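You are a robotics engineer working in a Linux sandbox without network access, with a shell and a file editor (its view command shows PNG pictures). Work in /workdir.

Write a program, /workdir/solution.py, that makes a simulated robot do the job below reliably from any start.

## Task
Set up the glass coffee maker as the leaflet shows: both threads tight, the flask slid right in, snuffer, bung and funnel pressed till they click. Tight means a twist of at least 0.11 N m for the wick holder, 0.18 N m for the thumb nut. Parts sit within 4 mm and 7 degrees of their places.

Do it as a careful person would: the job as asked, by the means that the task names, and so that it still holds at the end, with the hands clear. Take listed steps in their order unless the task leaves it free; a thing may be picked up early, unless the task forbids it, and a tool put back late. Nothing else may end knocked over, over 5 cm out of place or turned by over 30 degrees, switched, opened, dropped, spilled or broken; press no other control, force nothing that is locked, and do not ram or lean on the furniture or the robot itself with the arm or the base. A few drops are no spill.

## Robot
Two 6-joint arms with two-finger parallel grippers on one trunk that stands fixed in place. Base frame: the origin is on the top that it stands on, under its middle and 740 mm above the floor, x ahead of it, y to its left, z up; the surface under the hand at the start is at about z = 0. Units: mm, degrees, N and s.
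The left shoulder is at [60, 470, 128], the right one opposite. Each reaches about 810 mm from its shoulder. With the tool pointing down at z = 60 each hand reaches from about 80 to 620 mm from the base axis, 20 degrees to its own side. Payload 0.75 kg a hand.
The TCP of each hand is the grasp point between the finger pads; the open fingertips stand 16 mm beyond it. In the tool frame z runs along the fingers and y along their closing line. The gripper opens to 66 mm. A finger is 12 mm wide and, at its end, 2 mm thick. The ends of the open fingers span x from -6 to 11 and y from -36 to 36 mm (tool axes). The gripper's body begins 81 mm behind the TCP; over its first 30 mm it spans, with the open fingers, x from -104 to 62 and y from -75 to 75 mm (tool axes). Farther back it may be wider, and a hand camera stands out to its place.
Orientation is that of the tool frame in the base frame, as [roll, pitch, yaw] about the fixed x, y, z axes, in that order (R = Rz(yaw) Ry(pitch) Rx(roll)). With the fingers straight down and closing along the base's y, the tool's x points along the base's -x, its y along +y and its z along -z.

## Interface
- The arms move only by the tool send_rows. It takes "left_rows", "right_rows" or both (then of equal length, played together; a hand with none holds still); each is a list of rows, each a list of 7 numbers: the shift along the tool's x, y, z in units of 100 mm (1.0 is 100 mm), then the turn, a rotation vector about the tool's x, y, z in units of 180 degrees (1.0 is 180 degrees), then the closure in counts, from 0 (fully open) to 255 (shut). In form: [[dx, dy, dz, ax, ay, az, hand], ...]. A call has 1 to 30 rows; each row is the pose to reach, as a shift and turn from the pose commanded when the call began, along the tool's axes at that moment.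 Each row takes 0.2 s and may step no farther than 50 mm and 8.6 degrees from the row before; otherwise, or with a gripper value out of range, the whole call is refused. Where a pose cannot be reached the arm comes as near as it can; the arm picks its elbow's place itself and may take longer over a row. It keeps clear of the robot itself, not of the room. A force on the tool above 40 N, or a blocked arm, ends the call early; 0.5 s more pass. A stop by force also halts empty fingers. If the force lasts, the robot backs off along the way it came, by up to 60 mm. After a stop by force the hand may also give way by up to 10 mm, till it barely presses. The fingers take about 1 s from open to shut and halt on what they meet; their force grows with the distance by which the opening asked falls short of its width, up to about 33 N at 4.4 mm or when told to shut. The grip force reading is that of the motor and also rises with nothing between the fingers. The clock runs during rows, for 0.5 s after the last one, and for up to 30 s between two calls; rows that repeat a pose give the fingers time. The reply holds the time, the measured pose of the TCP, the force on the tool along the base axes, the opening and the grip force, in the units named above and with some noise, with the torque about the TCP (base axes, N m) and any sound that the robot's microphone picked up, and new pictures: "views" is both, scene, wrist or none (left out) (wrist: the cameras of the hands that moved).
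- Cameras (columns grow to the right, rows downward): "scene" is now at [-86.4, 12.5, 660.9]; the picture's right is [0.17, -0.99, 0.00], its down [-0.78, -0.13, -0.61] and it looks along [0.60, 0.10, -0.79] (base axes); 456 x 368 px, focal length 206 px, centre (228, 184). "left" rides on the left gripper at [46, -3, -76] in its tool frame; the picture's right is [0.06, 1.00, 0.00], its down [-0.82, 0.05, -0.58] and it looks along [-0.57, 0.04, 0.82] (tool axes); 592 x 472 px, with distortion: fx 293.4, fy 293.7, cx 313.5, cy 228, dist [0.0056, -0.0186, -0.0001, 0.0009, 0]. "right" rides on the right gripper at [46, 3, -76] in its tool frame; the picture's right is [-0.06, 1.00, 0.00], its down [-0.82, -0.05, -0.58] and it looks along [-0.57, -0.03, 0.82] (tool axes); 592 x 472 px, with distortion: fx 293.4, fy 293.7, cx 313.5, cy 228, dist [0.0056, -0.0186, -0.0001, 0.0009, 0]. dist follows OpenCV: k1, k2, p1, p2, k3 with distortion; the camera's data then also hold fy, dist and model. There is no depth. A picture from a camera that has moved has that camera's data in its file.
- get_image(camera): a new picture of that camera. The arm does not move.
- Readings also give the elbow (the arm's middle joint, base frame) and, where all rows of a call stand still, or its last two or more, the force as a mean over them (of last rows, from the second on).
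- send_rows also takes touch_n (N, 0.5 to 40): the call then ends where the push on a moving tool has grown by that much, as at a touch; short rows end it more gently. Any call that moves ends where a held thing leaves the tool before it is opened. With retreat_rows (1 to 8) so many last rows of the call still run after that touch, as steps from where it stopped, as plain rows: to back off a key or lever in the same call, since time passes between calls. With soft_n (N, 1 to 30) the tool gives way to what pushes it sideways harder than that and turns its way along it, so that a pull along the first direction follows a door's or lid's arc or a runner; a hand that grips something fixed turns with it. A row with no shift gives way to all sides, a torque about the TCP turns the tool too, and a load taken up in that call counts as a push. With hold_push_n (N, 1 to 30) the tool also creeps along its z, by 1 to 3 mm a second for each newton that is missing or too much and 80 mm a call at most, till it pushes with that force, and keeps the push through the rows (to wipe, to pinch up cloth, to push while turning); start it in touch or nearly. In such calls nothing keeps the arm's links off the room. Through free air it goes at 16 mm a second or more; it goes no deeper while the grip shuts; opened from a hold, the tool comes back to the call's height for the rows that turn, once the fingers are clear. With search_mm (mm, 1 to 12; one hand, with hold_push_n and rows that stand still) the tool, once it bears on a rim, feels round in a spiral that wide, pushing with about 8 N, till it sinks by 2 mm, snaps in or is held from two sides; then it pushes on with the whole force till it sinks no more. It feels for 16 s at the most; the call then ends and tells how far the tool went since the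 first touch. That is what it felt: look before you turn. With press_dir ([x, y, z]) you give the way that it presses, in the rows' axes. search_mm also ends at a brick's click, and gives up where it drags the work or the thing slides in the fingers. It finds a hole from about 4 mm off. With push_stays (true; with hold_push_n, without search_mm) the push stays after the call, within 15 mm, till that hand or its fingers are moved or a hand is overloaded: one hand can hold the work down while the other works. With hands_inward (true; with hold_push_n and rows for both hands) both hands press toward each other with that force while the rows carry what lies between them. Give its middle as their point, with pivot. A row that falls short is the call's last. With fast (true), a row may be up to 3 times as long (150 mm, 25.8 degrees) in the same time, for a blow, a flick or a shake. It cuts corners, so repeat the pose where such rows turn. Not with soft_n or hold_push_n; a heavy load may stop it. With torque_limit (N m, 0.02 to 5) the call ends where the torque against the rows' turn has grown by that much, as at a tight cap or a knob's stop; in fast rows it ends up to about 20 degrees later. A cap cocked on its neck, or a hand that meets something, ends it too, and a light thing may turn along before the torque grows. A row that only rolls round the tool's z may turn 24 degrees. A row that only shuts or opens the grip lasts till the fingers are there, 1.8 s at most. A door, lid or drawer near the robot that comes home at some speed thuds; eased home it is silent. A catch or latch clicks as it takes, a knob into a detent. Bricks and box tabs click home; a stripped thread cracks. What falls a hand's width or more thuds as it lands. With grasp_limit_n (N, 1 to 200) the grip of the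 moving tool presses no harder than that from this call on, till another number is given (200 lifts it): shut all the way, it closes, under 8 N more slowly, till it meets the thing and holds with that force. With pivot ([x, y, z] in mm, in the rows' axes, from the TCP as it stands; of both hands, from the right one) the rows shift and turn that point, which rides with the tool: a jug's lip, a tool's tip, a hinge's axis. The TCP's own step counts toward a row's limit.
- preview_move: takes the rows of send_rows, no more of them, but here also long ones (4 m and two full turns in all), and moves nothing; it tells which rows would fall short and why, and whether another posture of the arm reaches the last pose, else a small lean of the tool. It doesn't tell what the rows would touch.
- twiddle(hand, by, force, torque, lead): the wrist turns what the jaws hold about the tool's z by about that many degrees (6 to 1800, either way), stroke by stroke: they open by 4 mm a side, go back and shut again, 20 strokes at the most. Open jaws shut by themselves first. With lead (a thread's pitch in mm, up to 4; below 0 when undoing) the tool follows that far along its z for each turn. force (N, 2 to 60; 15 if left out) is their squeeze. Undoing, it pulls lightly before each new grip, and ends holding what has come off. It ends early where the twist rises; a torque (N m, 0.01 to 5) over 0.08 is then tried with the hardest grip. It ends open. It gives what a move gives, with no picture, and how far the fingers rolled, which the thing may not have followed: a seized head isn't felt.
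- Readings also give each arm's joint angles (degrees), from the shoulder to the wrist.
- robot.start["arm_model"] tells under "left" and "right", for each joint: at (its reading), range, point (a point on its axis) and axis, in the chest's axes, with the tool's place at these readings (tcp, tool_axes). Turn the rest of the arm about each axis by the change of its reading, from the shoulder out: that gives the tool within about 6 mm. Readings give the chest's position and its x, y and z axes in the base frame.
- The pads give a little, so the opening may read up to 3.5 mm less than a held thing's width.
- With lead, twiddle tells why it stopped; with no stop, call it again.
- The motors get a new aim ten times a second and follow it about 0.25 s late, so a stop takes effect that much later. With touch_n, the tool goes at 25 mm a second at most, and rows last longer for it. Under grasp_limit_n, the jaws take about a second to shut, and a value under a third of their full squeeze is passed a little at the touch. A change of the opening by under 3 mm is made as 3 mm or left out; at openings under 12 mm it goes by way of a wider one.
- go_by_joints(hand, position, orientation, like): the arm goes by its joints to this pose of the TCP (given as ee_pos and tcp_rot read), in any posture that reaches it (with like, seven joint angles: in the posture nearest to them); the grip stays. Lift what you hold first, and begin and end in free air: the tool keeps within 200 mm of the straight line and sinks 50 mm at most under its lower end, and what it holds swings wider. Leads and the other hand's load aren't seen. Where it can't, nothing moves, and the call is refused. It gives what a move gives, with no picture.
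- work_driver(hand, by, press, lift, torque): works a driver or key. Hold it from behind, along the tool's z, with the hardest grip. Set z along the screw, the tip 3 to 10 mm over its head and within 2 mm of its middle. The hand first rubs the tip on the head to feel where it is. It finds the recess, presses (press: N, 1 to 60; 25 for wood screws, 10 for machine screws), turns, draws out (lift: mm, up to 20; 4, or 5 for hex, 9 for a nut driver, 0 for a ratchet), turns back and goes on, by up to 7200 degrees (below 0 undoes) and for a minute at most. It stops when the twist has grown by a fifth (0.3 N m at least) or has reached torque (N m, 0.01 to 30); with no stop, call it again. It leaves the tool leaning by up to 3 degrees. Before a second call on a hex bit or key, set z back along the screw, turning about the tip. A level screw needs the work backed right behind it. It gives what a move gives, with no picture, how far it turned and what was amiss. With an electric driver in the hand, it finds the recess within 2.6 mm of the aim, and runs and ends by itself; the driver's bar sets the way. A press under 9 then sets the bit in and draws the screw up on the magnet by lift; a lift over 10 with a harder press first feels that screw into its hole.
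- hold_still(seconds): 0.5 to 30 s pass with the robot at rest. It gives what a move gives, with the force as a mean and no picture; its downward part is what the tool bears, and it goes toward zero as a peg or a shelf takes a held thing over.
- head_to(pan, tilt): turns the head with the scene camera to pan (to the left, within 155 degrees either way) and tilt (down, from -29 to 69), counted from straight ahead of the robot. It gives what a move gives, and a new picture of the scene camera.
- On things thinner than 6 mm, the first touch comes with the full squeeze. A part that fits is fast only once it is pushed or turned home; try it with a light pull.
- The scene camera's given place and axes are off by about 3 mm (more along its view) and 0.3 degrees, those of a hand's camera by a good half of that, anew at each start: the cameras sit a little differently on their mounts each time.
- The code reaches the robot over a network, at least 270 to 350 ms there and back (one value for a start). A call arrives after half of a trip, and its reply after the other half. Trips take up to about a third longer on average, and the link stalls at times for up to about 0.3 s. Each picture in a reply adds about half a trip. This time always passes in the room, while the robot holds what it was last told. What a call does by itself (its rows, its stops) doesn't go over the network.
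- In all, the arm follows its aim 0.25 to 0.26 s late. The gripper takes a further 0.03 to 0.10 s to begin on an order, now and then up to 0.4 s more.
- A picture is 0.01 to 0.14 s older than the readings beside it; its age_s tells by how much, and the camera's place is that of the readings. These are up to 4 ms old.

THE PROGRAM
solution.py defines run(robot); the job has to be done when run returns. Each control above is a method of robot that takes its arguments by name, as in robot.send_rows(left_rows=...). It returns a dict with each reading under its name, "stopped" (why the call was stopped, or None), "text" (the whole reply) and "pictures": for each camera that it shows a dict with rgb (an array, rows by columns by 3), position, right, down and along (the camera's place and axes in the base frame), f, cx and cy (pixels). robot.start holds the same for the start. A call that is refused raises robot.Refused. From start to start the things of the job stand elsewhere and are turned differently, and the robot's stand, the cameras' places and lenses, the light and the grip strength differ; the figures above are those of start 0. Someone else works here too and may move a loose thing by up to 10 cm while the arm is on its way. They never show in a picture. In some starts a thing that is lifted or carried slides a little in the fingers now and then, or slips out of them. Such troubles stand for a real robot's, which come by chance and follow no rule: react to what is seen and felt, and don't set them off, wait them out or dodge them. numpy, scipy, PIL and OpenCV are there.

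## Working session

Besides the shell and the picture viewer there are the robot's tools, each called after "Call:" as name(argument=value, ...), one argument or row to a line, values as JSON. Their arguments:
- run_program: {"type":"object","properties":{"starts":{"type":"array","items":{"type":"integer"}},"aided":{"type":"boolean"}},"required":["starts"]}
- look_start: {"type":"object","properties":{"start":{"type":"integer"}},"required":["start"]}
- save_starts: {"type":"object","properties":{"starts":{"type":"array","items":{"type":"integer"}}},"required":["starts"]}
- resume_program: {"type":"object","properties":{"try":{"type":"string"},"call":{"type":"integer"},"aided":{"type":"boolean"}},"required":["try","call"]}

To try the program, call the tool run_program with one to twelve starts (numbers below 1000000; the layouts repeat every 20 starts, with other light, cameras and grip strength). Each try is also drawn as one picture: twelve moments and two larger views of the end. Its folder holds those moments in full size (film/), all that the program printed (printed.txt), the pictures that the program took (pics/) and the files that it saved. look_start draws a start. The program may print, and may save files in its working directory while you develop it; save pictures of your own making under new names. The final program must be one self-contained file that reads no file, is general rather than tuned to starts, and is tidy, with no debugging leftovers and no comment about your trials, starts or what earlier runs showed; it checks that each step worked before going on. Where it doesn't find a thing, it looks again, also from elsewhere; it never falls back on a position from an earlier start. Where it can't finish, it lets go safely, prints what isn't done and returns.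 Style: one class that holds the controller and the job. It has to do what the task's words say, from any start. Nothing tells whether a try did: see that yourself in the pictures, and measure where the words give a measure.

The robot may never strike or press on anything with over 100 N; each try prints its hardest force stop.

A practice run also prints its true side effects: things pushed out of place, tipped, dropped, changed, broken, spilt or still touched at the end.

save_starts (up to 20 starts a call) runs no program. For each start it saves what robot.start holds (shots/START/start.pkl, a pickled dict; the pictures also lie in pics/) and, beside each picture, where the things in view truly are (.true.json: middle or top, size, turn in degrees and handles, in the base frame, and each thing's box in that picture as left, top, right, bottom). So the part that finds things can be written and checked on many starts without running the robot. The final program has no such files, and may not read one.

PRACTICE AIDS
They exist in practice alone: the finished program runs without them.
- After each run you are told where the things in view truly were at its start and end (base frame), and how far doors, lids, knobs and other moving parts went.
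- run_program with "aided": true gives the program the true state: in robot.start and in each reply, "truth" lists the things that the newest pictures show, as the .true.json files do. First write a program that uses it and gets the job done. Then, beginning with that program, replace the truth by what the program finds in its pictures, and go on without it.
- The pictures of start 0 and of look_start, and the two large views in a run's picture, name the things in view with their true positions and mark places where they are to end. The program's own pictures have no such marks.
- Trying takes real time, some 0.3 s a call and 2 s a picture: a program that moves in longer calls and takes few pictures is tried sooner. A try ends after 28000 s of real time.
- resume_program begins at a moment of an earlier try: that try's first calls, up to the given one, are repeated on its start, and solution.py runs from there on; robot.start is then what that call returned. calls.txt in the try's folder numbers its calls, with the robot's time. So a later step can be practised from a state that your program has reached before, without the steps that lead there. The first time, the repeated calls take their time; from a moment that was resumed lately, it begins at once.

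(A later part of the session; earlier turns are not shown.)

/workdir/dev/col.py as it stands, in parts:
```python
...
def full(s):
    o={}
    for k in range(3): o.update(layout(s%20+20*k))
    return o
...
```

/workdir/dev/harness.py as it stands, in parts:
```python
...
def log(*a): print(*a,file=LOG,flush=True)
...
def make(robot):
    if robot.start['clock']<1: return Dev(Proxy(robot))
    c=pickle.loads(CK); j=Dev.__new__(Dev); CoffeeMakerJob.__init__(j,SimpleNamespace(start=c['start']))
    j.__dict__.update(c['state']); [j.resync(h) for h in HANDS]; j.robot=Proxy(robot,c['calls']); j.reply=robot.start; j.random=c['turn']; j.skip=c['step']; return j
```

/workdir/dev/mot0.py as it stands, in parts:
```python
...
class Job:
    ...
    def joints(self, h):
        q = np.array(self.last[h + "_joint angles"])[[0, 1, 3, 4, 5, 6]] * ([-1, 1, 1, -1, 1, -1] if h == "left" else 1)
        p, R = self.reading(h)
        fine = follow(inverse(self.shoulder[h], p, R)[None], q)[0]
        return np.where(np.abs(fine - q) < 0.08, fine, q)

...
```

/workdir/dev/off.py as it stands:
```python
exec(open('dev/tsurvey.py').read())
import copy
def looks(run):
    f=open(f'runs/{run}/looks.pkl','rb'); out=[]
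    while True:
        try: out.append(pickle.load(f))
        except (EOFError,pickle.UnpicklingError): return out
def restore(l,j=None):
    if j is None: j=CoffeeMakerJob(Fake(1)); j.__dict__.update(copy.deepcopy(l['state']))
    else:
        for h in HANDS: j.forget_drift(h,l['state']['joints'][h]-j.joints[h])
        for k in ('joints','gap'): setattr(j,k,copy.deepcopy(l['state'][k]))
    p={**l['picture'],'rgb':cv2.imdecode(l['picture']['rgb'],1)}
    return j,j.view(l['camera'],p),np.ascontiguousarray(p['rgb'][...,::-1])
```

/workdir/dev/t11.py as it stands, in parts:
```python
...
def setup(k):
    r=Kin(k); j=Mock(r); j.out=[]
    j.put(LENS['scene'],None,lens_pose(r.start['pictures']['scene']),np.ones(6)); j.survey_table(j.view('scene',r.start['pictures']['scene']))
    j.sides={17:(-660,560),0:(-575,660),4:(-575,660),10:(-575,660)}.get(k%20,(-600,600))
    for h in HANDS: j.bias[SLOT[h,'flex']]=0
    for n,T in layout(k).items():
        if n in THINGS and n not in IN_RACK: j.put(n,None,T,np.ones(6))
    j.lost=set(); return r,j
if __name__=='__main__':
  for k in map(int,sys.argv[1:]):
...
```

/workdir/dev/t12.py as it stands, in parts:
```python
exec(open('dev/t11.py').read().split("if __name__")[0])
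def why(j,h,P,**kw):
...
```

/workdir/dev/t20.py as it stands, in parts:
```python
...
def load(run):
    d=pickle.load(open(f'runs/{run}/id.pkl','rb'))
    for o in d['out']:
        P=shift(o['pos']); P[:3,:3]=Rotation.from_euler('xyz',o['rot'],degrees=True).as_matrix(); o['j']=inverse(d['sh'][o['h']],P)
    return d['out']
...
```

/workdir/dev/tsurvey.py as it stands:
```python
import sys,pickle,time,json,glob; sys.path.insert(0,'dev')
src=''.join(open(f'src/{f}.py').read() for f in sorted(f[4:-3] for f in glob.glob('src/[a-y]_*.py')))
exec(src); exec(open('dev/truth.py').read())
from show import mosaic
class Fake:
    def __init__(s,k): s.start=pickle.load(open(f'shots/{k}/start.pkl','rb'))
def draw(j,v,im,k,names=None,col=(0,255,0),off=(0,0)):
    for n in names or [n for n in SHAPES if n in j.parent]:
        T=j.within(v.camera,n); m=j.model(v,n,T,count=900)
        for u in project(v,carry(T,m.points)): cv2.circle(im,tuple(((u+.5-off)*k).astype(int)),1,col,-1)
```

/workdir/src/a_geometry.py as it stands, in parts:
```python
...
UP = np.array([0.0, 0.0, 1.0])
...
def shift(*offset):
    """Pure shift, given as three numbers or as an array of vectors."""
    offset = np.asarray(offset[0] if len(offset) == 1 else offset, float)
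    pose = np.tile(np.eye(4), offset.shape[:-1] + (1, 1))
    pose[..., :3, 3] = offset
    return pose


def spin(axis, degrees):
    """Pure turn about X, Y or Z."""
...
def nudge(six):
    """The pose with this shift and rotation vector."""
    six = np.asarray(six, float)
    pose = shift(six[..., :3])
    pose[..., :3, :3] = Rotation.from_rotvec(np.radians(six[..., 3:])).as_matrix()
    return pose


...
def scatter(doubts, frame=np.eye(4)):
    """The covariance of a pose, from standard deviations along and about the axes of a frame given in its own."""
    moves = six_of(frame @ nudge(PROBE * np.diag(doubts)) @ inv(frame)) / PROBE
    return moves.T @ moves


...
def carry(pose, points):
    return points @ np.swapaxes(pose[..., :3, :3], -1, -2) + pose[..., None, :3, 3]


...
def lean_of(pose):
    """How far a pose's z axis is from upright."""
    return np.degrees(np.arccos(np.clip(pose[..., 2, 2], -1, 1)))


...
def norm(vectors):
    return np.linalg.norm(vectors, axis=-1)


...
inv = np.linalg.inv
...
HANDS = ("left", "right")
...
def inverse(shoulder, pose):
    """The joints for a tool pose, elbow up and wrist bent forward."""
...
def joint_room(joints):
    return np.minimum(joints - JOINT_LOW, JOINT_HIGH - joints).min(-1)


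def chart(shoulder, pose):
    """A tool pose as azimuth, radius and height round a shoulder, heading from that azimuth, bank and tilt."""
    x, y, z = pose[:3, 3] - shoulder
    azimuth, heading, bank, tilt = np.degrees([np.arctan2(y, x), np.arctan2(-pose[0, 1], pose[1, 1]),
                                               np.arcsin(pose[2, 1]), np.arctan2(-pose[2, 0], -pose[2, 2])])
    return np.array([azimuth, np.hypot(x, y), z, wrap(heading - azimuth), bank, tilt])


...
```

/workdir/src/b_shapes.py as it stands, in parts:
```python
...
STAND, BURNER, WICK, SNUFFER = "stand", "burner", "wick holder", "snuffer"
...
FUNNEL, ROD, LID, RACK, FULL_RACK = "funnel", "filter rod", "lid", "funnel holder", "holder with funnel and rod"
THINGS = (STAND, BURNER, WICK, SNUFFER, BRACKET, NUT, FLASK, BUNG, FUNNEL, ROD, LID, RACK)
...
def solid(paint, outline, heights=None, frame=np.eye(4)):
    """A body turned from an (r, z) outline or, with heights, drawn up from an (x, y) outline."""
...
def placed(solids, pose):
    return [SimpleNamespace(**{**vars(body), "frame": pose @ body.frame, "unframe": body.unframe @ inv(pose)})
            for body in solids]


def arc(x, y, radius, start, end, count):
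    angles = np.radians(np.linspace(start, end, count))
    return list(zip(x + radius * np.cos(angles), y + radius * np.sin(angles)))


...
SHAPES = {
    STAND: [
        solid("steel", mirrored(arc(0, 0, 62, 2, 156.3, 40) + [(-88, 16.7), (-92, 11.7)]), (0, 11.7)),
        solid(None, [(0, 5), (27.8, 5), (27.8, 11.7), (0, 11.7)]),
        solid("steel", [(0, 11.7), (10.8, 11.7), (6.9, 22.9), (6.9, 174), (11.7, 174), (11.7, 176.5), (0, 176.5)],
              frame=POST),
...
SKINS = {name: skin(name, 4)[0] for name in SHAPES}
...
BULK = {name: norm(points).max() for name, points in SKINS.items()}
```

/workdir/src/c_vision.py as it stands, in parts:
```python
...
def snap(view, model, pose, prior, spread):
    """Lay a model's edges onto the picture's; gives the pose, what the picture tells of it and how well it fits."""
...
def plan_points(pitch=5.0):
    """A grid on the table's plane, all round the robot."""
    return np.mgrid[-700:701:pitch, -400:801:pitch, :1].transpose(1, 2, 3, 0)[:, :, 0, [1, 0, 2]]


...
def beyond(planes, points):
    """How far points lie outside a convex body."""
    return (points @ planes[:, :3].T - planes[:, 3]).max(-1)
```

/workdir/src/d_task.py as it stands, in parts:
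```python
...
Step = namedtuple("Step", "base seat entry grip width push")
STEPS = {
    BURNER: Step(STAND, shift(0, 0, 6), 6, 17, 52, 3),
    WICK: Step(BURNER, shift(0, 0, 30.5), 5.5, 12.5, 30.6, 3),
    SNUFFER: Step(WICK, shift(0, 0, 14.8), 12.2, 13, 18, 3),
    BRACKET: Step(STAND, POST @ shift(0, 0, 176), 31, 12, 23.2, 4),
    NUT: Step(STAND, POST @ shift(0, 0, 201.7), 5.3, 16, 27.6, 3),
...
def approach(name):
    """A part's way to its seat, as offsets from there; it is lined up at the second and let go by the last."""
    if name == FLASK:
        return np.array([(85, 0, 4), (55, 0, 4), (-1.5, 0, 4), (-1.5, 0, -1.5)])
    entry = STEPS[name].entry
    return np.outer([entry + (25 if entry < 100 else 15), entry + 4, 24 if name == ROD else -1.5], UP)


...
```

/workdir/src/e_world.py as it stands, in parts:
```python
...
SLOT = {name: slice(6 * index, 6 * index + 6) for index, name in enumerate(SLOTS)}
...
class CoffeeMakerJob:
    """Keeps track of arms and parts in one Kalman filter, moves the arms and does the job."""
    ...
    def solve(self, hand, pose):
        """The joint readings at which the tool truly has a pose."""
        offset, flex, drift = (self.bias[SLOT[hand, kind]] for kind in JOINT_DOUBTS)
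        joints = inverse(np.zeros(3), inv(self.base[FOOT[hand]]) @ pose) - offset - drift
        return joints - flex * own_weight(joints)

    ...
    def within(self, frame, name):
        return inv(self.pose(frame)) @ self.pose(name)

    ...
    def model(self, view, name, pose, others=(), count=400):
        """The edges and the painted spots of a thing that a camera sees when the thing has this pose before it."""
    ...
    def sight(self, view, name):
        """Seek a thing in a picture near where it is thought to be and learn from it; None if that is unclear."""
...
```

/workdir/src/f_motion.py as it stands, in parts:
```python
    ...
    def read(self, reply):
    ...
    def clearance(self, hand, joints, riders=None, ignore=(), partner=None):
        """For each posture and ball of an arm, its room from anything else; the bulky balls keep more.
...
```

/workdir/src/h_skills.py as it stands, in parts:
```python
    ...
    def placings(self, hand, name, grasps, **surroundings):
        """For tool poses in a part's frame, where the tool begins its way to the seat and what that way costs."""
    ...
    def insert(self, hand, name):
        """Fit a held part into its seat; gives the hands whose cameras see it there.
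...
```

View /workdir/pics/a.png

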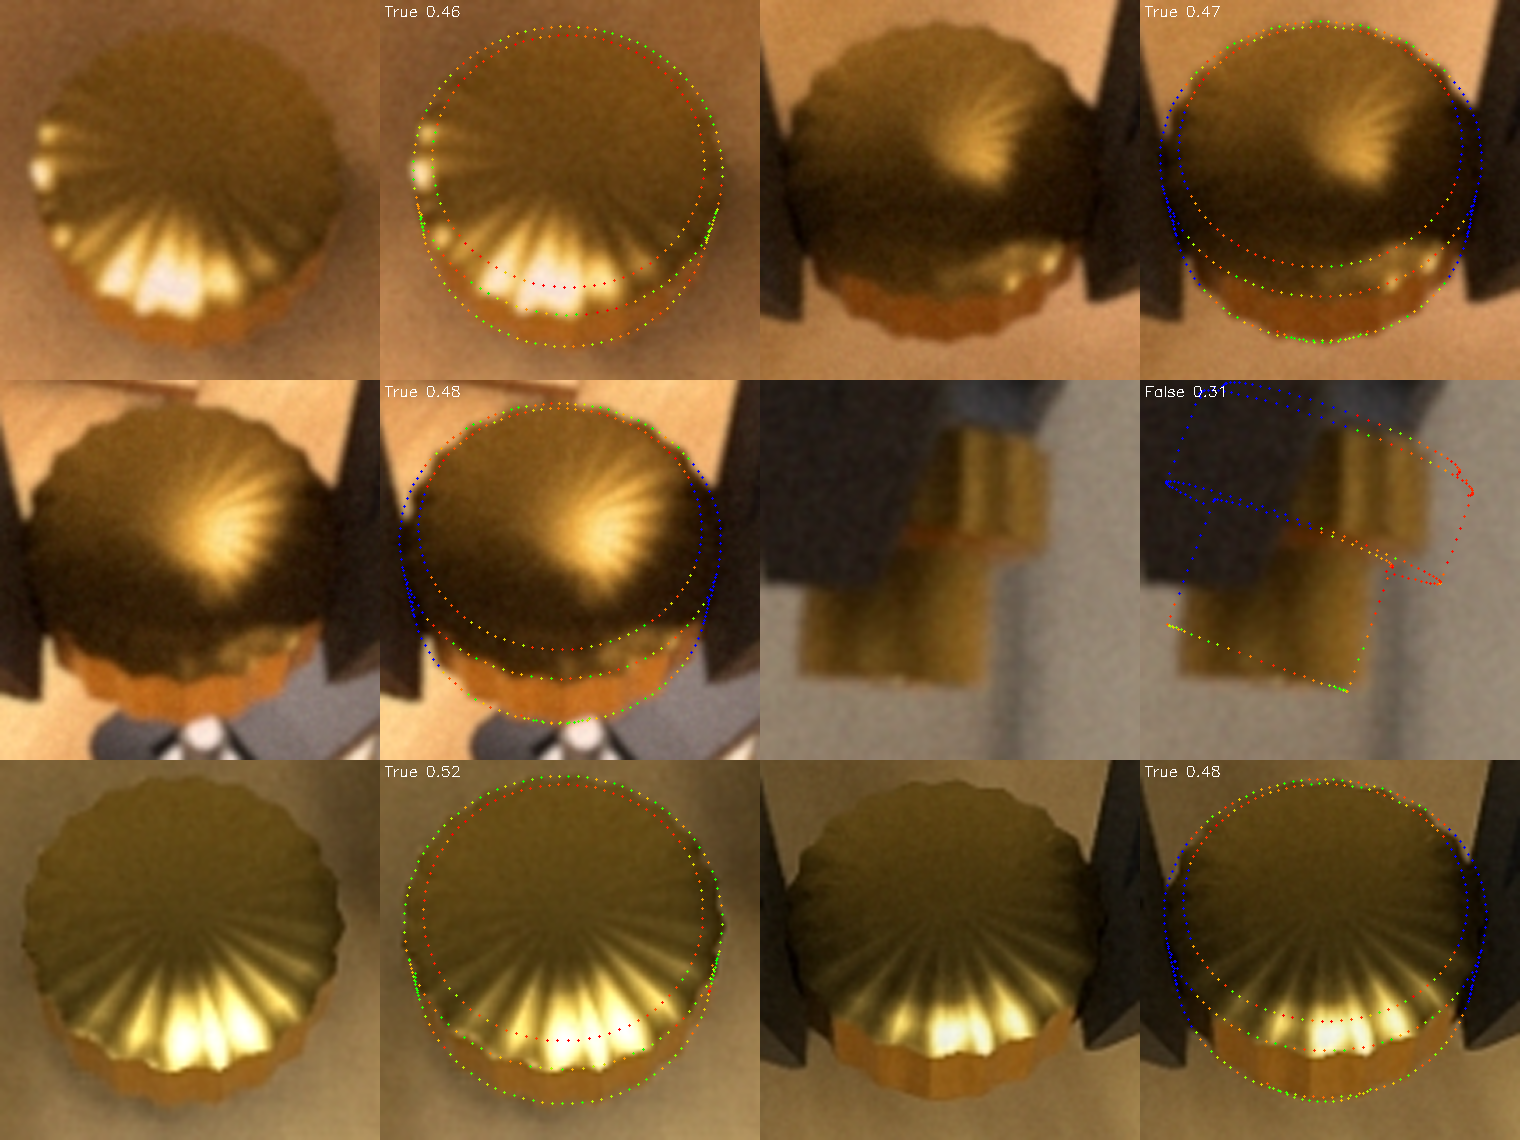

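```bash
cd /workdir && cat > dev/t26.py <<'E'
import re,sys,glob,collections,numpy as np
# fit statistics per part and situation
S=collections.defaultdict(list)
for f in sorted(glob.glob(f'runs/{sys.argv[1]}_*/log.txt')):
    cur=None; hand=None
    for l in open(f):
        if m:=re.match(r'=== (\w+) (.*) call',l): cur=m[2]; act=m[1]
        elif m:=re.match(r'(\d+) LOOK \d+ (\w+) (.*)',l):
            cam=m[2]; ctx=m[3].split('/')[-1]
            if ctx in('pick','check_load','screw'): hand=cam
        elif cur and (m:=re.match(r' +(.{13})(ok|NO) n(\d+) fit([\d.]+) ev(-?\d+) chi(\d+)',l)):
            n=m[1].strip()
            if n==cur: S[n,ctx if ctx in('pick','screw') else 'own' if cam==hand else 'watch'].append((float(m[4]),m[2]=='NO',int(m[5]),int(m[6])))
for k,v in sorted(S.items()):
    v=np.array(v); print(f'{k[0]:12}{k[1]:6} n{len(v):4} fit',np.percentile(v[:,0],[2,10,50,90]).round(2),f'NO {v[:,1].sum():.0f} ev',np.percentile(v[:,2],[2,10,50]).round(),'chi',np.percentile(v[:,3],[50,90,99]).round())
E
python3 dev/t26.py 049
```

```text
bracket     own    n  63 fit [0.55 0.57 0.62 0.65] NO 0 ev [19. 20. 23.] chi [1. 2. 4.]
bracket     pick   n  26 fit [0.35 0.59 0.64 0.68] NO 1 ev [ 9. 32. 41.] chi [2. 5. 6.]
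bracket     watch  n  65 fit [0.54 0.58 0.66 0.72] NO 1 ev [13. 20. 34.] chi [ 3.  7. 11.]
bung        own    n  51 fit [0.48 0.52 0.61 0.67] NO 0 ev [20. 23. 31.] chi [1. 3. 6.]
bung        pick   n  24 fit [0.13 0.45 0.7  0.73] NO 3 ev [-4. 34. 44.] chi [ 1.  2. 31.]
bung        watch  n  45 fit [0.57 0.64 0.75 0.83] NO 1 ev [ 9. 15. 28.] chi [1. 4. 8.]
burner      own    n  62 fit [0.47 0.51 0.56 0.6 ] NO 1 ev [24. 26. 28.] chi [0. 1. 3.]
burner      pick   n  24 fit [0.57 0.58 0.63 0.65] NO 0 ev [35. 36. 38.] chi [2. 5. 7.]
burner      watch  n  51 fit [0.56 0.58 0.65 0.69] NO 0 ev [ 6.  9. 17.] chi [ 2.  7. 10.]
filter rod  own    n  45 fit [0.53 0.56 0.61 0.65] NO 0 ev [ 9. 14. 21.] chi [1. 1. 3.]
filter rod  pick   n  18 fit [0.57 0.59 0.64 0.71] NO 0 ev [11. 12. 24.] chi [ 3. 11. 21.]
filter rod  watch  n  36 fit [0.52 0.55 0.6  0.66] NO 0 ev [ 6. 10. 14.] chi [ 2.  5. 12.]
flask       own    n  52 fit [0.54 0.55 0.59 0.63] NO 0 ev [17. 22. 26.] chi [0. 1. 5.]
flask       pick   n  20 fit [0.62 0.63 0.66 0.69] NO 0 ev [31. 32. 33.] chi [1. 3. 4.]
flask       watch  n  40 fit [0.48 0.51 0.56 0.61] NO 0 ev [ 9. 12. 17.] chi [2. 4. 9.]
funnel      own    n  64 fit [0.33 0.36 0.42 0.47] NO 1 ev [2. 6. 9.] chi [1. 5. 8.]
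funnel      pick   n  20 fit [0.36 0.39 0.5  0.56] NO 0 ev [ 9. 10. 14.] chi [ 5.  9. 15.]
funnel      watch  n  70 fit [0.2  0.29 0.46 0.52] NO 10 ev [-3.  1.  7.] chi [ 3.  9. 13.]
lid         own    n  53 fit [0.57 0.59 0.68 0.96] NO 0 ev [27. 29. 32.] chi [ 0.  4. 21.]
lid         pick   n  20 fit [0.7  0.72 0.78 0.86] NO 0 ev [30. 34. 42.] chi [2. 5. 7.]
lid         watch  n  40 fit [0.43 0.44 0.56 0.6 ] NO 9 ev [24. 26. 32.] chi [ 6. 15. 22.]
snuffer     own    n  63 fit [0.67 0.73 0.81 0.91] NO 0 ev [11. 13. 17.] chi [0. 1. 1.]
snuffer     pick   n  24 fit [0.57 0.6  0.69 0.77] NO 0 ev [37. 38. 44.] chi [1. 3. 4.]
snuffer     watch  n  36 fit [0.65 0.66 0.73 0.84] NO 0 ev [ 2.  5. 17.] chi [1. 3. 6.]
thumb nut   own    n  77 fit [0.07 0.08 0.52 0.64] NO 19 ev [-15. -12.  20.] chi [1. 1. 4.]
thumb nut   pick   n  37 fit [0.21 0.28 0.51 0.68] NO 9 ev [-9. -1. 30.] chi [1. 5. 9.]
thumb nut   screw  n 122 fit [0.48 0.5  0.53 0.57] NO 0 ev [21. 23. 28.] chi [ 2.  5. 16.]
thumb nut   watch  n  46 fit [0.17 0.42 0.63 0.73] NO 5 ev [-10.   2.  12.] chi [3. 6. 9.]
wick holder own    n  63 fit [0.57 0.6  0.64 0.7 ] NO 0 ev [14. 19. 26.] chi [0. 0. 1.]
wick holder pick   n  26 fit [0.34 0.64 0.7  0.74] NO 1 ev [ 8. 34. 39.] chi [1. 3. 3.]
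wick holder screw  n  97 fit [0.56 0.58 0.62 0.66] NO 0 ev [16. 18. 24.] chi [1. 2. 6.]
wick holder watch  n  49 fit [0.66 0.7  0.76 0.88] NO 0 ev [11. 12. 15.] chi [1. 4. 5.]
```

```bash
cd /workdir && grep -h -B400 -E "^      (funnel|lid|bung) +NO" runs/049_start{1,5,9,18}/log.txt >/dev/null; python3 - <<'E'
import re,glob
for f in sorted(glob.glob('runs/049_*/log.txt')):
    cur=None;out=[]
    for l in open(f):
        if m:=re.match(r'=== (\w+) (.*) call',l): cur=m[2]
        elif m:=re.match(r'(\d+) LOOK \d+ (\w+) (.*)',l): c=m[1]
        elif cur and (m:=re.match(r' +(.{13})NO n(\d+) fit([\d.]+)',l)) and m[1].strip()==cur and cur!='thumb nut': out.append(f'{cur}:{c}({m[3]})')
    print(f[5:-8],*out)
E
python3 dev/v.py LID 049_1:730,737 049_5:785 FUNNEL 049_1:612,618 049_6:586
```

```text
049_start1 bracket:246(0.15) bracket:248(0.19)
049_start11 lid:718(0.44) lid:722(0.44)
049_start12 wick holder:57(0.10)
049_start14
049_start16
049_start17 bung:546(0.10) bung:548(0.21)
049_start18 funnel:614(0.30)
049_start19
049_start5 burner:47(0.43) bung:549(0.36) bung:552(0.17) funnel:616(0.22) funnel:623(0.19) funnel:625(0.22) funnel:632(0.24) funnel:642(0.23) funnel:645(0.19) lid:787(0.42) lid:793(0.44) lid:807(0.43)
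049_start6 lid:724(0.44)
049_start8 funnel:579(0.28) lid:721(0.44)
049_start9 funnel:706(0.29) funnel:713(0.25) funnel:715(0.31) lid:884(0.45) lid:888(0.44)
```

View /workdir/pics/a.png

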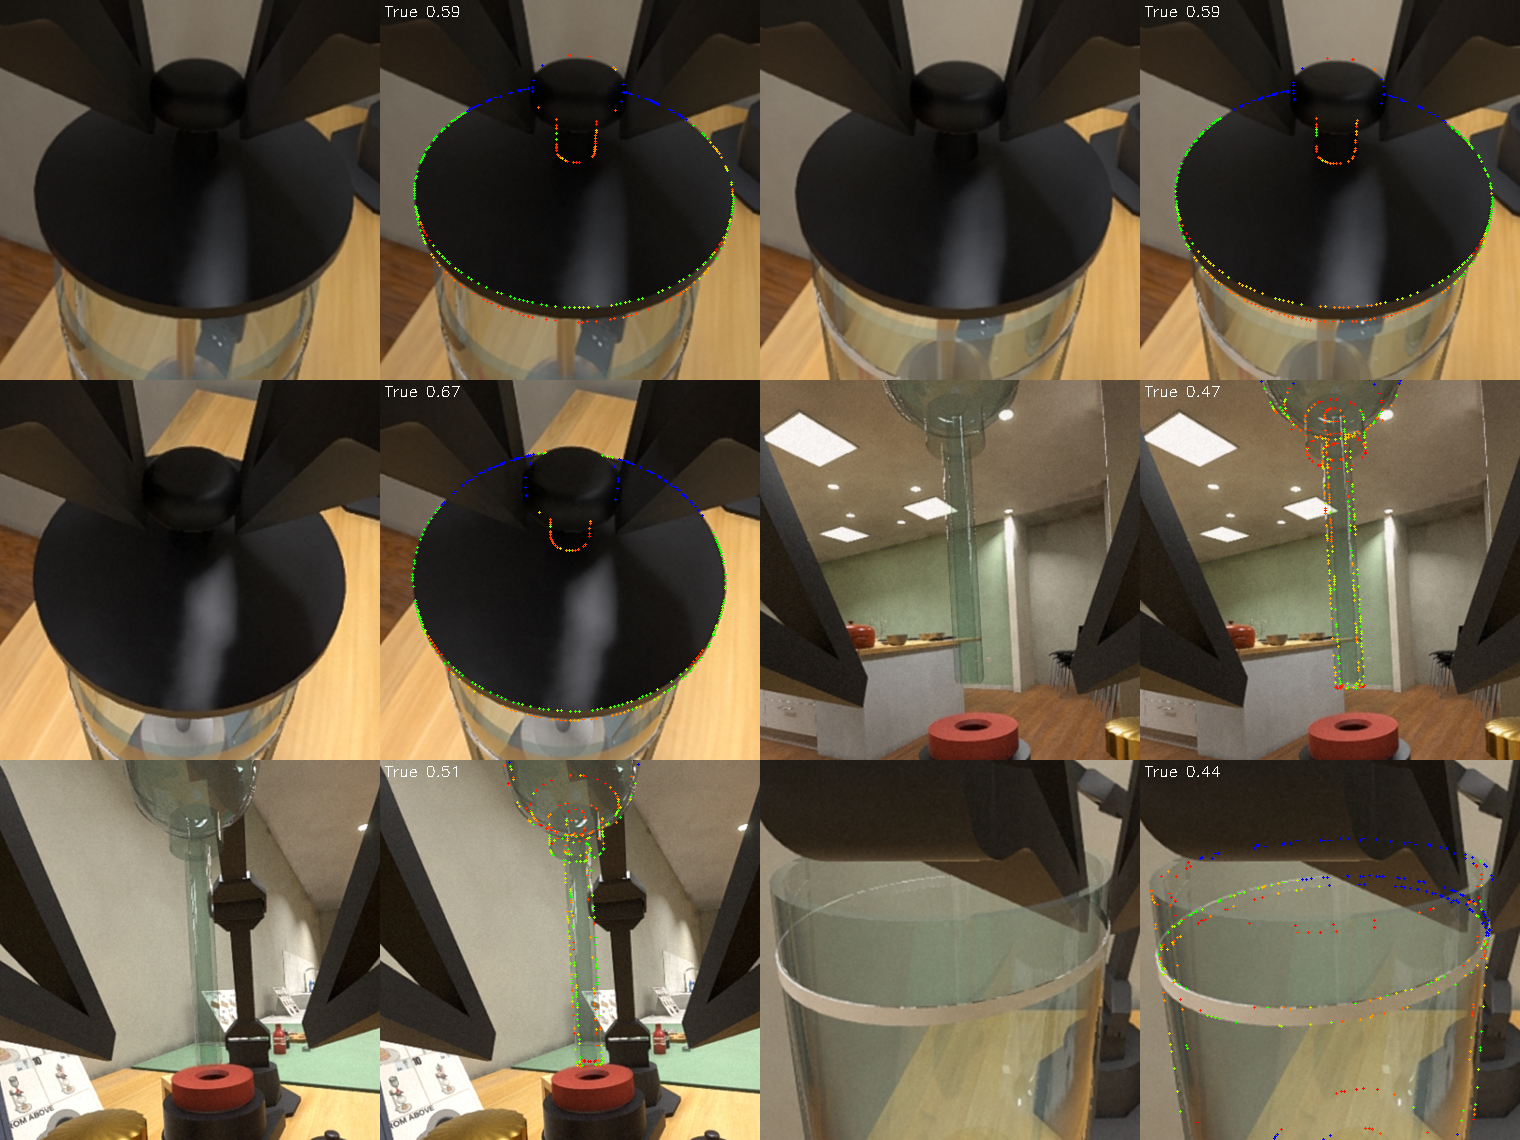

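```bash
cd /workdir && cat > dev/t27.py <<'E'
exec(open('dev/off.py').read())
import re
# t27 NAME : refine shape parameters over logged looks
F={
'NUT':(dict(r0=9,z0=12.5,r1=13.7,z1=22.5,z2=23),lambda r0,z0,r1,z1,z2:[solid("brass",[(0,0),(r0,0),(r0,z0),(r1,z0),(r1,z1),(0,z2)])]),
'LID':(dict(r0=30.7,z0=5,r1=37,z1=8.5,z2=12.2,r2=4.7,z3=25.5,r3=10.2,z4=34),lambda r0,z0,r1,z1,z2,r2,z3,r3,z4:[solid("dark",[(0,0),(r0,0),(r0,z0),(r1,z0),(r1,z1),(r2,z2),(r2,z3)]+arc(r3-3,z3+3,3,-90,0,5)+arc(r3-4,z4-4,4,0,90,6)+[(0,z4)])]),
'FUNNEL':(dict(z0=0,ri=4.6,ro=6.8,z1=112,rn=14,z2=127,zb=0,R=35,Ri=32.5,zt=217,b0=201.5,b1=204.5,rb=35.1),lambda z0,ri,ro,z1,rn,z2,zb,R,Ri,zt,b0,b1,rb:[solid("glass",[(ri,z0),(ro,z0),(ro,z1),(rn,z1),(rn,z2)]+[(r*R/35,z+zb) for r,z in((19.5,128),(24.5,131),(28.8,136),(32.2,143),(34.3,150),(35,159))]+[(R,zt),(Ri,zt),(Ri,159+zb),(30,144+zb),(23,133+zb),(ri,130+zb)]),solid("white",[(rb-.3,b0),(rb,b0),(rb,b1),(rb-.3,b1)])]),
'BURNER':(dict(R=26,z0=21.5,r1=21,z1=26,r2=10.9,z2=36,r3=7.85),lambda R,z0,r1,z1,r2,z2,r3:[solid("copper",[(0,0),(R,0),(R,z0),(r1,z1),(r2,z1),(r2,z2),(r3,z2),(r3,26),(0,26)])]),
'BUNG':(dict(r0=14.5,z0=14,R=21,z1=24,r1=8.7,r2=6.5,z2=22),lambda r0,z0,R,z1,r1,r2,z2:[solid("red",[(r2,0),(r0,0),(r0,z0),(R,z0),(R,z1),(r1,z1),(r2,z2)])]),
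'FLASK':(dict(zc=35.6,R=40,rn=18.3,z0=110.2,rc=25.9,z1=125,ri=18.6),lambda zc,R,rn,z0,rc,z1,ri:[solid("glass",[(0,0)]+arc(0,zc,R,-62,62,14)+[(rn,z0),(0,z0)]),solid("dark",[(ri,z0),(rc,z0),(rc,z1),(ri,z1)])]),
'WICK':(dict(R=15.3,z0=14.8,r1=4.6,z1=21.6,r2=3.3,z2=27),lambda R,z0,r1,z1,r2,z2:[solid("brass",[(0,0),(R,0),(R,z0),(r1,z0),(r1,z1),(0,z1)]),solid("white",[(0,z1),(r2,z1),(r2,z2),(0,z2)])]),
'ROD':(dict(r=3,z0=43,R=17,z1=45,r1=10.5,z2=53,z3=100.6,rk=6.5,z4=102.6,z5=117),lambda r,z0,R,z1,r1,z2,z3,rk,z4,z5:[solid("white",[(0,0),(r,0),(r,z0),(R,z0),(R,z1),(r1,z2),(r,z2),(r,z3),(rk,z4),(rk,z5),(0,z5)])]),
}
for key in sys.argv[1:]:
    name=globals()[key]; P,make=F[key]; V=[]; rng=np.random.default_rng(0)
    for run in [r for r in sorted(glob.glob('runs/049_*'))]:
        calls=[]; cur=None
        for l in open(run+'/log.txt'):
            if m:=re.match(r'=== (\w+) (.*) call',l): cur=m[1]=='install' and m[2]
            elif m:=re.match(r'(\d+) LOOK',l): c=int(m[1])
            elif cur==name and l.startswith(f'      {name:13s}ok'): calls.append(c)
        if not calls: continue
        pick=set(rng.permutation(sorted(set(calls)))[:6])
        for l in looks(run[5:]):
            if l['call'] in pick:
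                j,v,im=restore(l); j.last=None; v.hues=v.hues; 
                others=[placed(SHAPES[o],j.within(name,o)) for o in THINGS if o!=name and norm(j.within(name,o)[:3,3])<BULK[name]+BULK[o]+80]
                if j.sight(v,name): v.hues=v.grain=v.paints=None; V.append((j,v,j.last[0].pose,j.last[4]+scatter((.5,.5,.5,.5,.5,0)),others))
    def score(P):
        SHAPES[name]=make(**P); s=[]
        for j,v,pose,spread,others in V:
            j.random=np.random.default_rng(0); m=j.model(v,name,pose,others,count=500); s.append(snap(v,m,pose,pose,spread).fit)
        return np.mean(s)
    best=score(P); print(key,len(V),round(best,3),flush=True)
    for d in (.5,.25):
        for k in P:
            for sg in (1,-1):
                n=0
                while n<5 and (s:=score({**P,k:P[k]+sg*d}))>best+.0012: best=s; P[k]=round(P[k]+sg*d,2); n+=1
                if n: break
        print(' ',round(best,3),P,flush=True)
E
(timeout 570 python3 dev/t27.py NUT LID BURNER BUNG WICK > /tmp/a.txt 2>&1 &) ; timeout 570 python3 dev/t27.py FUNNEL FLASK ROD; cat /tmp/a.txt
```

```text
FUNNEL 54 0.468
  0.505 {'z0': 0, 'ri': 4.1, 'ro': 6.8, 'z1': 112, 'rn': 14, 'z2': 127, 'zb': 0, 'R': 35, 'Ri': 33.0, 'zt': 218.5, 'b0': 201.5, 'b1': 204.5, 'rb': 35.6}
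NUT 68 0.657
  0.691 {'r0': 9, 'z0': 13.5, 'r1': 14.2, 'z1': 22.5, 'z2': 23}
  0.691 {'r0': 9, 'z0': 13.5, 'r1': 14.2, 'z1': 22.5, 'z2': 23}
LID 54 0.715
  0.806 {'r0': 31.2, 'z0': 5.5, 'r1': 37, 'z1': 8.5, 'z2': 12.2, 'r2': 5.2, 'z3': 25.5, 'r3': 10.7, 'z4': 33.0}
  0.811 {'r0': 30.7, 'z0': 5.5, 'r1': 37, 'z1': 8.5, 'z2': 12.2, 'r2': 5.2, 'z3': 25.5, 'r3': 10.7, 'z4': 33.0}
BURNER 72 0.609
  0.653 {'R': 25.5, 'z0': 22.0, 'r1': 20.0, 'z1': 26, 'r2': 10.9, 'z2': 36, 'r3': 7.85}
  0.653 {'R': 25.5, 'z0': 22.0, 'r1': 20.0, 'z1': 26, 'r2': 10.9, 'z2': 36, 'r3': 7.85}
BUNG 60 0.664
  0.738 {'r0': 15.0, 'z0': 14, 'R': 20.5, 'z1': 23.5, 'r1': 8.7, 'r2': 7.0, 'z2': 21.5}
  0.747 {'r0': 14.75, 'z0': 13.75, 'R': 20.5, 'z1': 23.5, 'r1': 8.7, 'r2': 7.0, 'z2': 21.5}
WICK 70 0.708
  0.72 {'R': 14.8, 'z0': 14.8, 'r1': 4.6, 'z1': 21.6, 'r2': 2.8, 'z2': 27}
```

```bash
cd /workdir && cat /tmp/a.txt | tail -2; python3 - <<'E'
import json,glob
seen=set()
for f in glob.glob('shots/[1-5]/pics/*scene.true.json'):
    d=json.load(open(f))
    for t in (d if isinstance(d,list) else d.get('things',d)):
        if t['name'] not in seen: seen.add(t['name']); print({k:v for k,v in t.items() if k not in('box','yaw','tilt')})
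E
```

```text
WICK 70 0.708
  0.72 {'R': 14.8, 'z0': 14.8, 'r1': 4.6, 'z1': 21.6, 'r2': 2.8, 'z2': 27}
{'name': 'coffee maker stand', 'centre': [216.0, -45.0, 104.0], 'size': [154.0, 124.0, 207.0], 'foot_top_z': [0.0, 207.0]}
{'name': 'spirit burner', 'centre': [346.0, -193.0, 18.0], 'size': [52.0, 52.0, 36.0], 'foot_top_z': [0.0, 36.0]}
{'name': 'flask bracket', 'centre': [227.0, -281.0, 10.0], 'size': [116.0, 56.0, 20.0], 'foot_top_z': [0.0, 20.0]}
{'name': 'coffee flask', 'centre': [287.0, 195.0, 63.0], 'size': [80.0, 80.0, 126.0], 'foot_top_z': [0.0, 126.0]}
{'name': 'filter rod', 'centre': [69.0, 225.0, 75.0], 'size': [34.0, 34.0, 117.0], 'foot_top_z': [16.0, 133.0]}
{'name': 'funnel lid', 'centre': [219.0, 372.0, 17.0], 'size': [74.0, 74.0, 34.0], 'foot_top_z': [0.0, 34.0], 'handles': [[219.0, 372.0, 30.0]]}
{'name': 'wick holder', 'centre': [356.0, -92.0, 14.0], 'size': [31.0, 31.0, 27.0], 'foot_top_z': [0.0, 27.0]}
{'name': 'snuffer cap', 'centre': [292.0, -339.0, 9.0], 'size': [18.0, 18.0, 18.0], 'foot_top_z': [0.0, 18.0]}
{'name': 'thumb nut', 'centre': [304.0, -394.0, 12.0], 'size': [28.0, 28.0, 23.0], 'foot_top_z': [0.0, 23.0]}
{'name': 'rubber bung', 'centre': [348.0, 106.0, 12.0], 'size': [42.0, 42.0, 24.0], 'foot_top_z': [0.0, 24.0]}
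{'name': 'glass funnel', 'centre': [96.0, 150.0, 127.0], 'size': [70.0, 70.0, 217.0], 'foot_top_z': [18.0, 235.0], 'handles': [[96.0, 150.0, 138.0]]}
{'name': 'funnel holder', 'centre': [140.0, 285.0, 65.0], 'size': [150.0, 80.0, 130.0], 'foot_top_z': [0.0, 130.0]}
{'name': 'leaflet', 'centre': [194.0, 19.0, 133.0], 'size': [420.0, 193.0, 265.0], 'foot_top_z': [0.0, 265.0]}
```

```bash
cd /workdir && python3 - <<'E'
import sys; sys.path.insert(0,'dev'); from ed import sub
sub('b_shapes','[(0, 0), (9, 0), (9, 12.5), (13.8, 12.5), (13.8, 21.5), (12, 23), (0, 23)]','[(0, 0), (9, 0), (9, 13.3), (13.9, 13.3), (13.9, 22.7), (0, 23)]')
sub('b_shapes','''[(0, 0), (30.7, 0), (30.7, 5), (37, 5), (37, 8.8), (4.7, 12.2), (4.7, 25.5)]
                + arc(7.2, 28.5, 3, -90, 0, 5) + arc(6.2, 30, 4, 0, 90, 6) + [(0, 34)])],''','''[(0, 0), (30.7, 0), (30.7, 5.5), (37, 5.5), (37, 8.5), (5.2, 12.2), (5.2, 25.5)]
                + arc(7.5, 28.5, 3, -90, 0, 5) + arc(6.5, 29.4, 4, 0, 90, 6) + [(0, 33.4)])],''')
sub('b_shapes','''    BURNER: [solid("copper", [(0, 0), (26, 0), (26, 21.5), (21, 26), (10.9, 26), (10.9, 36), (7.85, 36), (7.85, 26), (0, 26)])],''','''    BURNER: [solid("copper", [(0, 0), (25.8, 0), (25.8, 22), (20.3, 26), (10.9, 26), (10.9, 36), (7.85, 36), (7.85, 26),
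                              (0, 26)])],''')
sub('b_shapes','[(6.5, 0), (14.5, 0), (14.5, 14), (21, 14), (21, 24), (8.7, 24), (6.5, 22)]','[(7, 0), (14.8, 0), (14.8, 13.9), (20.7, 13.9), (20.7, 23.8), (8.7, 23.8), (7, 21.8)]')
sub('b_shapes','''[(4.6, 0), (6.8, 0),''','''[(4.3, 0), (6.8, 0),''')
sub('b_shapes','''(35, 217), (32.5, 217), (32.5, 159), (30, 144), (23, 133),
                        (4.6, 130)]),
        solid("white", [(34.8, 201.5), (35.1, 201.5), (35.1, 204.5), (34.8, 204.5)])],''','''(35, 217.5), (32.8, 217.5), (32.8, 159), (30, 144),
                        (23, 133), (4.3, 130)]),
        solid("white", [(35.1, 201.5), (35.4, 201.5), (35.4, 204.5), (35.1, 204.5)])],''')
sub('d_task','LID: Step(FUNNEL, shift(0, 0, 212), 5,','LID: Step(FUNNEL, shift(0, 0, 211.7), 5.5,')
E
cat > dev/t28.py <<'E'
exec(open('dev/off.py').read())
def load(run,call):
    c=pickle.load(open(f'runs/{run}/ck_{call}.pkl','rb')); j=CoffeeMakerJob(Fake(1)); j.__dict__.update(c['state']); return j
def tight(j,h,q,**kw):
    r=j.clearance(h,np.atleast_2d(q),**kw); return f"cl {r.min():.1f} ball {np.unravel_index(r.argmin(),r.shape)[1]} jr {joint_room(q).min():.1f}"
E
python3 - <<'E'
exec(open('dev/t28.py').read())
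j=load('049_start16',609); h='left'
print(j.joints[h],chart(j.shoulder[h],j.pose(h)),tight(j,h,j.joints[h]),j.pose(FUNNEL)[:3,3],lean_of(j.pose(FUNNEL)))
turns=spin(Z,np.arange(0,360,10)); P,c=j.placings(h,FUNNEL,turns@inv(j.within(h,FUNNEL)))
for i in np.argsort(c)[:36:3]:
    if c[i]<np.inf: print(c[i].round(),chart(j.shoulder[h],P[i]).round(),j.solve(h,P[i]).round(),tight(j,h,j.solve(h,P[i])))
r=j.clearance(h,j.joints[h][None])[0]; print(np.argsort(r)[:8],np.sort(r)[:8])
E
W=150 ./lg 049_start16 596 612 "stand|burner|flask|filter|lid|bung|snuffer|wick|bracket|thumb" | grep -v inch | head -30
```

```text
[-51.82 -24.29  97.82 -37.25 102.59  77.6 ] [-80.5  250.08 231.38 -58.26  -0.1   39.49] cl 12.2 ball 77 jr 19.4 [ 74.72 246.69 142.92] 1.7033164878445293
[ 77 132  97   8   7   6   9   5] [12.16 27.58 39.89 47.89 67.62 77.34 86.72 87.07]
596 t1306 install/pick/go_over/grip l n1 p[208.5 -13.5 254.2] F[-0.5 2.3 -1.8] T[-0.07 0. -0.02] g26.5
597 t1313 install/pick/go_over l n26 p[118. 243.8 289.5] F[-0.9 1. -0.7] T[0.06 0.01 0.02] g26.5
 went left chart[-76. 236. 170. -63. 0. 40.] cost 25 cpu 0.0
598 LOOK 110 left <module>/install/pick
 funnel ok n270 fit0.58 ev12 chi7 d327 mv[ 0.1 -4.1 -0.9 -0.7 -0.3 0.2] err[ 2.7 2.6 -0.9] tilt 0.3/0
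599 t1317 install/pick/glide l n10 p[106.6 232.8 245. ] F[ 1. 0.4 -0.8] T[-0.03 0.07 -0.02] g26.5
600 LOOK 111 left <module>/install/pick
 funnel ok n297 fit0.56 ev10 chi5 d281 mv[-0.3 0.4 -0.4 0.4 0.1 0.1] err[ 2.9 2.5 -0.9] tilt 0.2/0
 funnel holderok n41 fit0.38 ev0 chi3 d293 mv[-1. 0.3 0.5 0.2 0.2 0.1] err[ 4.9 0.2 -0.2] tilt 0.6/0 yaw 0.2
607 t1328 install/pick/shut_on/grip l n1 p[101.7 228. 224.8] F[ 0.6 -1.9 -0.5] T[-0.04 0. 0.01] g4.4
608 t1333 install/pick/glide l n20 p[103.6 223.4 349.9] F[ 0.6 -0.9 0.4] T[ 0.04 0.01 -0.04] g4.4
609 LOOK 112 left install/pick/check_load
 funnel ok n210 fit0.49 ev3 chi8 d260 mv[ 0.4 4. 0.8 1.9 1.1 -0.7] err[ 2.9 1.4 -0.6] tilt 1.7/2
!!! no clear way for the left arm ['step', 'install', 'go_to_best', 'go_to_best']
=== install funnel call 609 t1333 wall 1051 cpu 121
!!! no clear way for the left arm ['step', 'install', 'go_to_best', 'go_to_best']
=== install funnel call 609 t1333 wall 1051 cpu 121
!!! no clear way for the left arm ['step', 'install', 'go_to_best', 'go_to_best']
=== install funnel call 609 t1333 wall 1051 cpu 121
!!! no clear way for the left arm ['step', 'install', 'go_to_best', 'go_to_best']
=== install funnel call 609 t1333 wall 1051 cpu 121
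!!! no clear way for the left arm ['step', 'install', 'go_to_best', 'go_to_best']
=== install funnel call 609 t1333 wall 1051 cpu 121
!!! no clear way for the left arm ['step', 'install', 'go_to_best', 'go_to_best']
=== install funnel call 609 t1333 wall 1051 cpu 121
!!! no clear way for the left arm ['step', 'install', 'go_to_best', 'go_to_best']
=== install funnel call 609 t1333 wall 1051 cpu 121
!!! no clear way for the left arm ['step', 'install', 'go_to_best', 'go_to_best']
```

```bash
cd /workdir && python3 - <<'E'
exec(open('dev/t28.py').read())
j=load('049_start16',609); h='left'
m=j.robot.start['arm_model']['left']; print(m['range'],m['at'],inverse(j.shoulder[h],shift(j.robot.start['left_ee_pos'])@nudge(np.r_[0,0,0,Rotation.from_euler('xyz',j.robot.start['left_tcp_rot'],degrees=True).as_rotvec(degrees=True)])))
G=spin(Z,np.arange(0,360,10))@inv(j.within(h,FUNNEL)); st=STEPS[FUNNEL]
P=j.pose(st.base)@shift(approach(FUNNEL))@st.seat@G[:,None]; q=j.solve(h,P)
for i in np.argsort(-joint_room(q).min(1))[:3]: print(chart(j.shoulder[h],P[i,0]).round(),q[i,0].round(),q[i,-1].round(),joint_room(q[i]).round(1))
print(j.bias[SLOT[h,'offset']])
E
```

```text
[[-175.0, 175.0], [-104.0, 70.0], [0.0, 0.0], [2.0, 178.0], [-175.0, 175.0], [-105.0, 126.0], [-175.0, 175.0]] [59.9, 13.34, 0.0, 59.01, 0.03, 108.71, 59.63] [-59.9   13.33  59.06   0.03 108.64 -59.59]
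[-69. 523. 317. -27.   1.  39.] [-63.  30.  12. -18. 105.  24.] [-63.  13.  64. -18.  71.  36.] [-2.3 -2.3 50.4]
[-69. 518. 316. -18.   0.  38.] [-65.  29.  12. -11. 103.  15.] [-66.  10.  69. -11.  66.  25.] [-2.3 -2.3 54.4]
[-70. 527. 317. -37.   1.  39.] [-62.  32.  12. -24. 107.  32.] [-62.  18.  58. -24.  78.  46.] [-2.3 -2.3 44.1]
[ 1.13 -0.37 -0.32 -3.02 -0.51 -0.13]
```

```bash
cd /workdir && cat > dev/t29.py <<'E'
exec(open('dev/t11.py').read().split("if __name__")[0])
ims=[]
for k in map(int,sys.argv[1:]):
    r,j=setup(k); im=np.full((500,700,3),255,np.uint8)
    px=lambda p:(int(350-p[1]/2),int(400-p[0]/2))
    g=plan_points(4).reshape(-1,3)
    for z,col in((0,(200,255,200)),(200,(120,220,120))):
        for p in g[beyond(j.leaflet,g+UP*z)<0]: cv2.circle(im,px(p),2,col,-1)
    for n in THINGS:
        for p in carry(j.pose(n),SKINS[n]): cv2.circle(im,px(p),1,(0,0,int(min(p[2],255))),-1)
        cv2.putText(im,n[:6],px(j.pose(n)[:3,3]+[20,-20,0]),0,.4,(255,0,0))
    for h in HANDS: cv2.circle(im,px(j.shoulder[h]),58,(0,0,0))
    cv2.circle(im,px((0,0)),22,(0,0,0)); cv2.putText(im,str(k),(10,20),0,.7,(0,0,0)); ims.append(im)
    if len(sys.argv)<4: ims.append(cv2.resize(r.start['pictures']['scene']['rgb'][...,::-1],(700,500)))
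cv2.imwrite('pics/a.png',np.vstack([np.hstack(ims[i:i+2]) for i in range(0,len(ims),2)]))
E
python3 dev/t29.py 0 10
```

```text
(no output)
```

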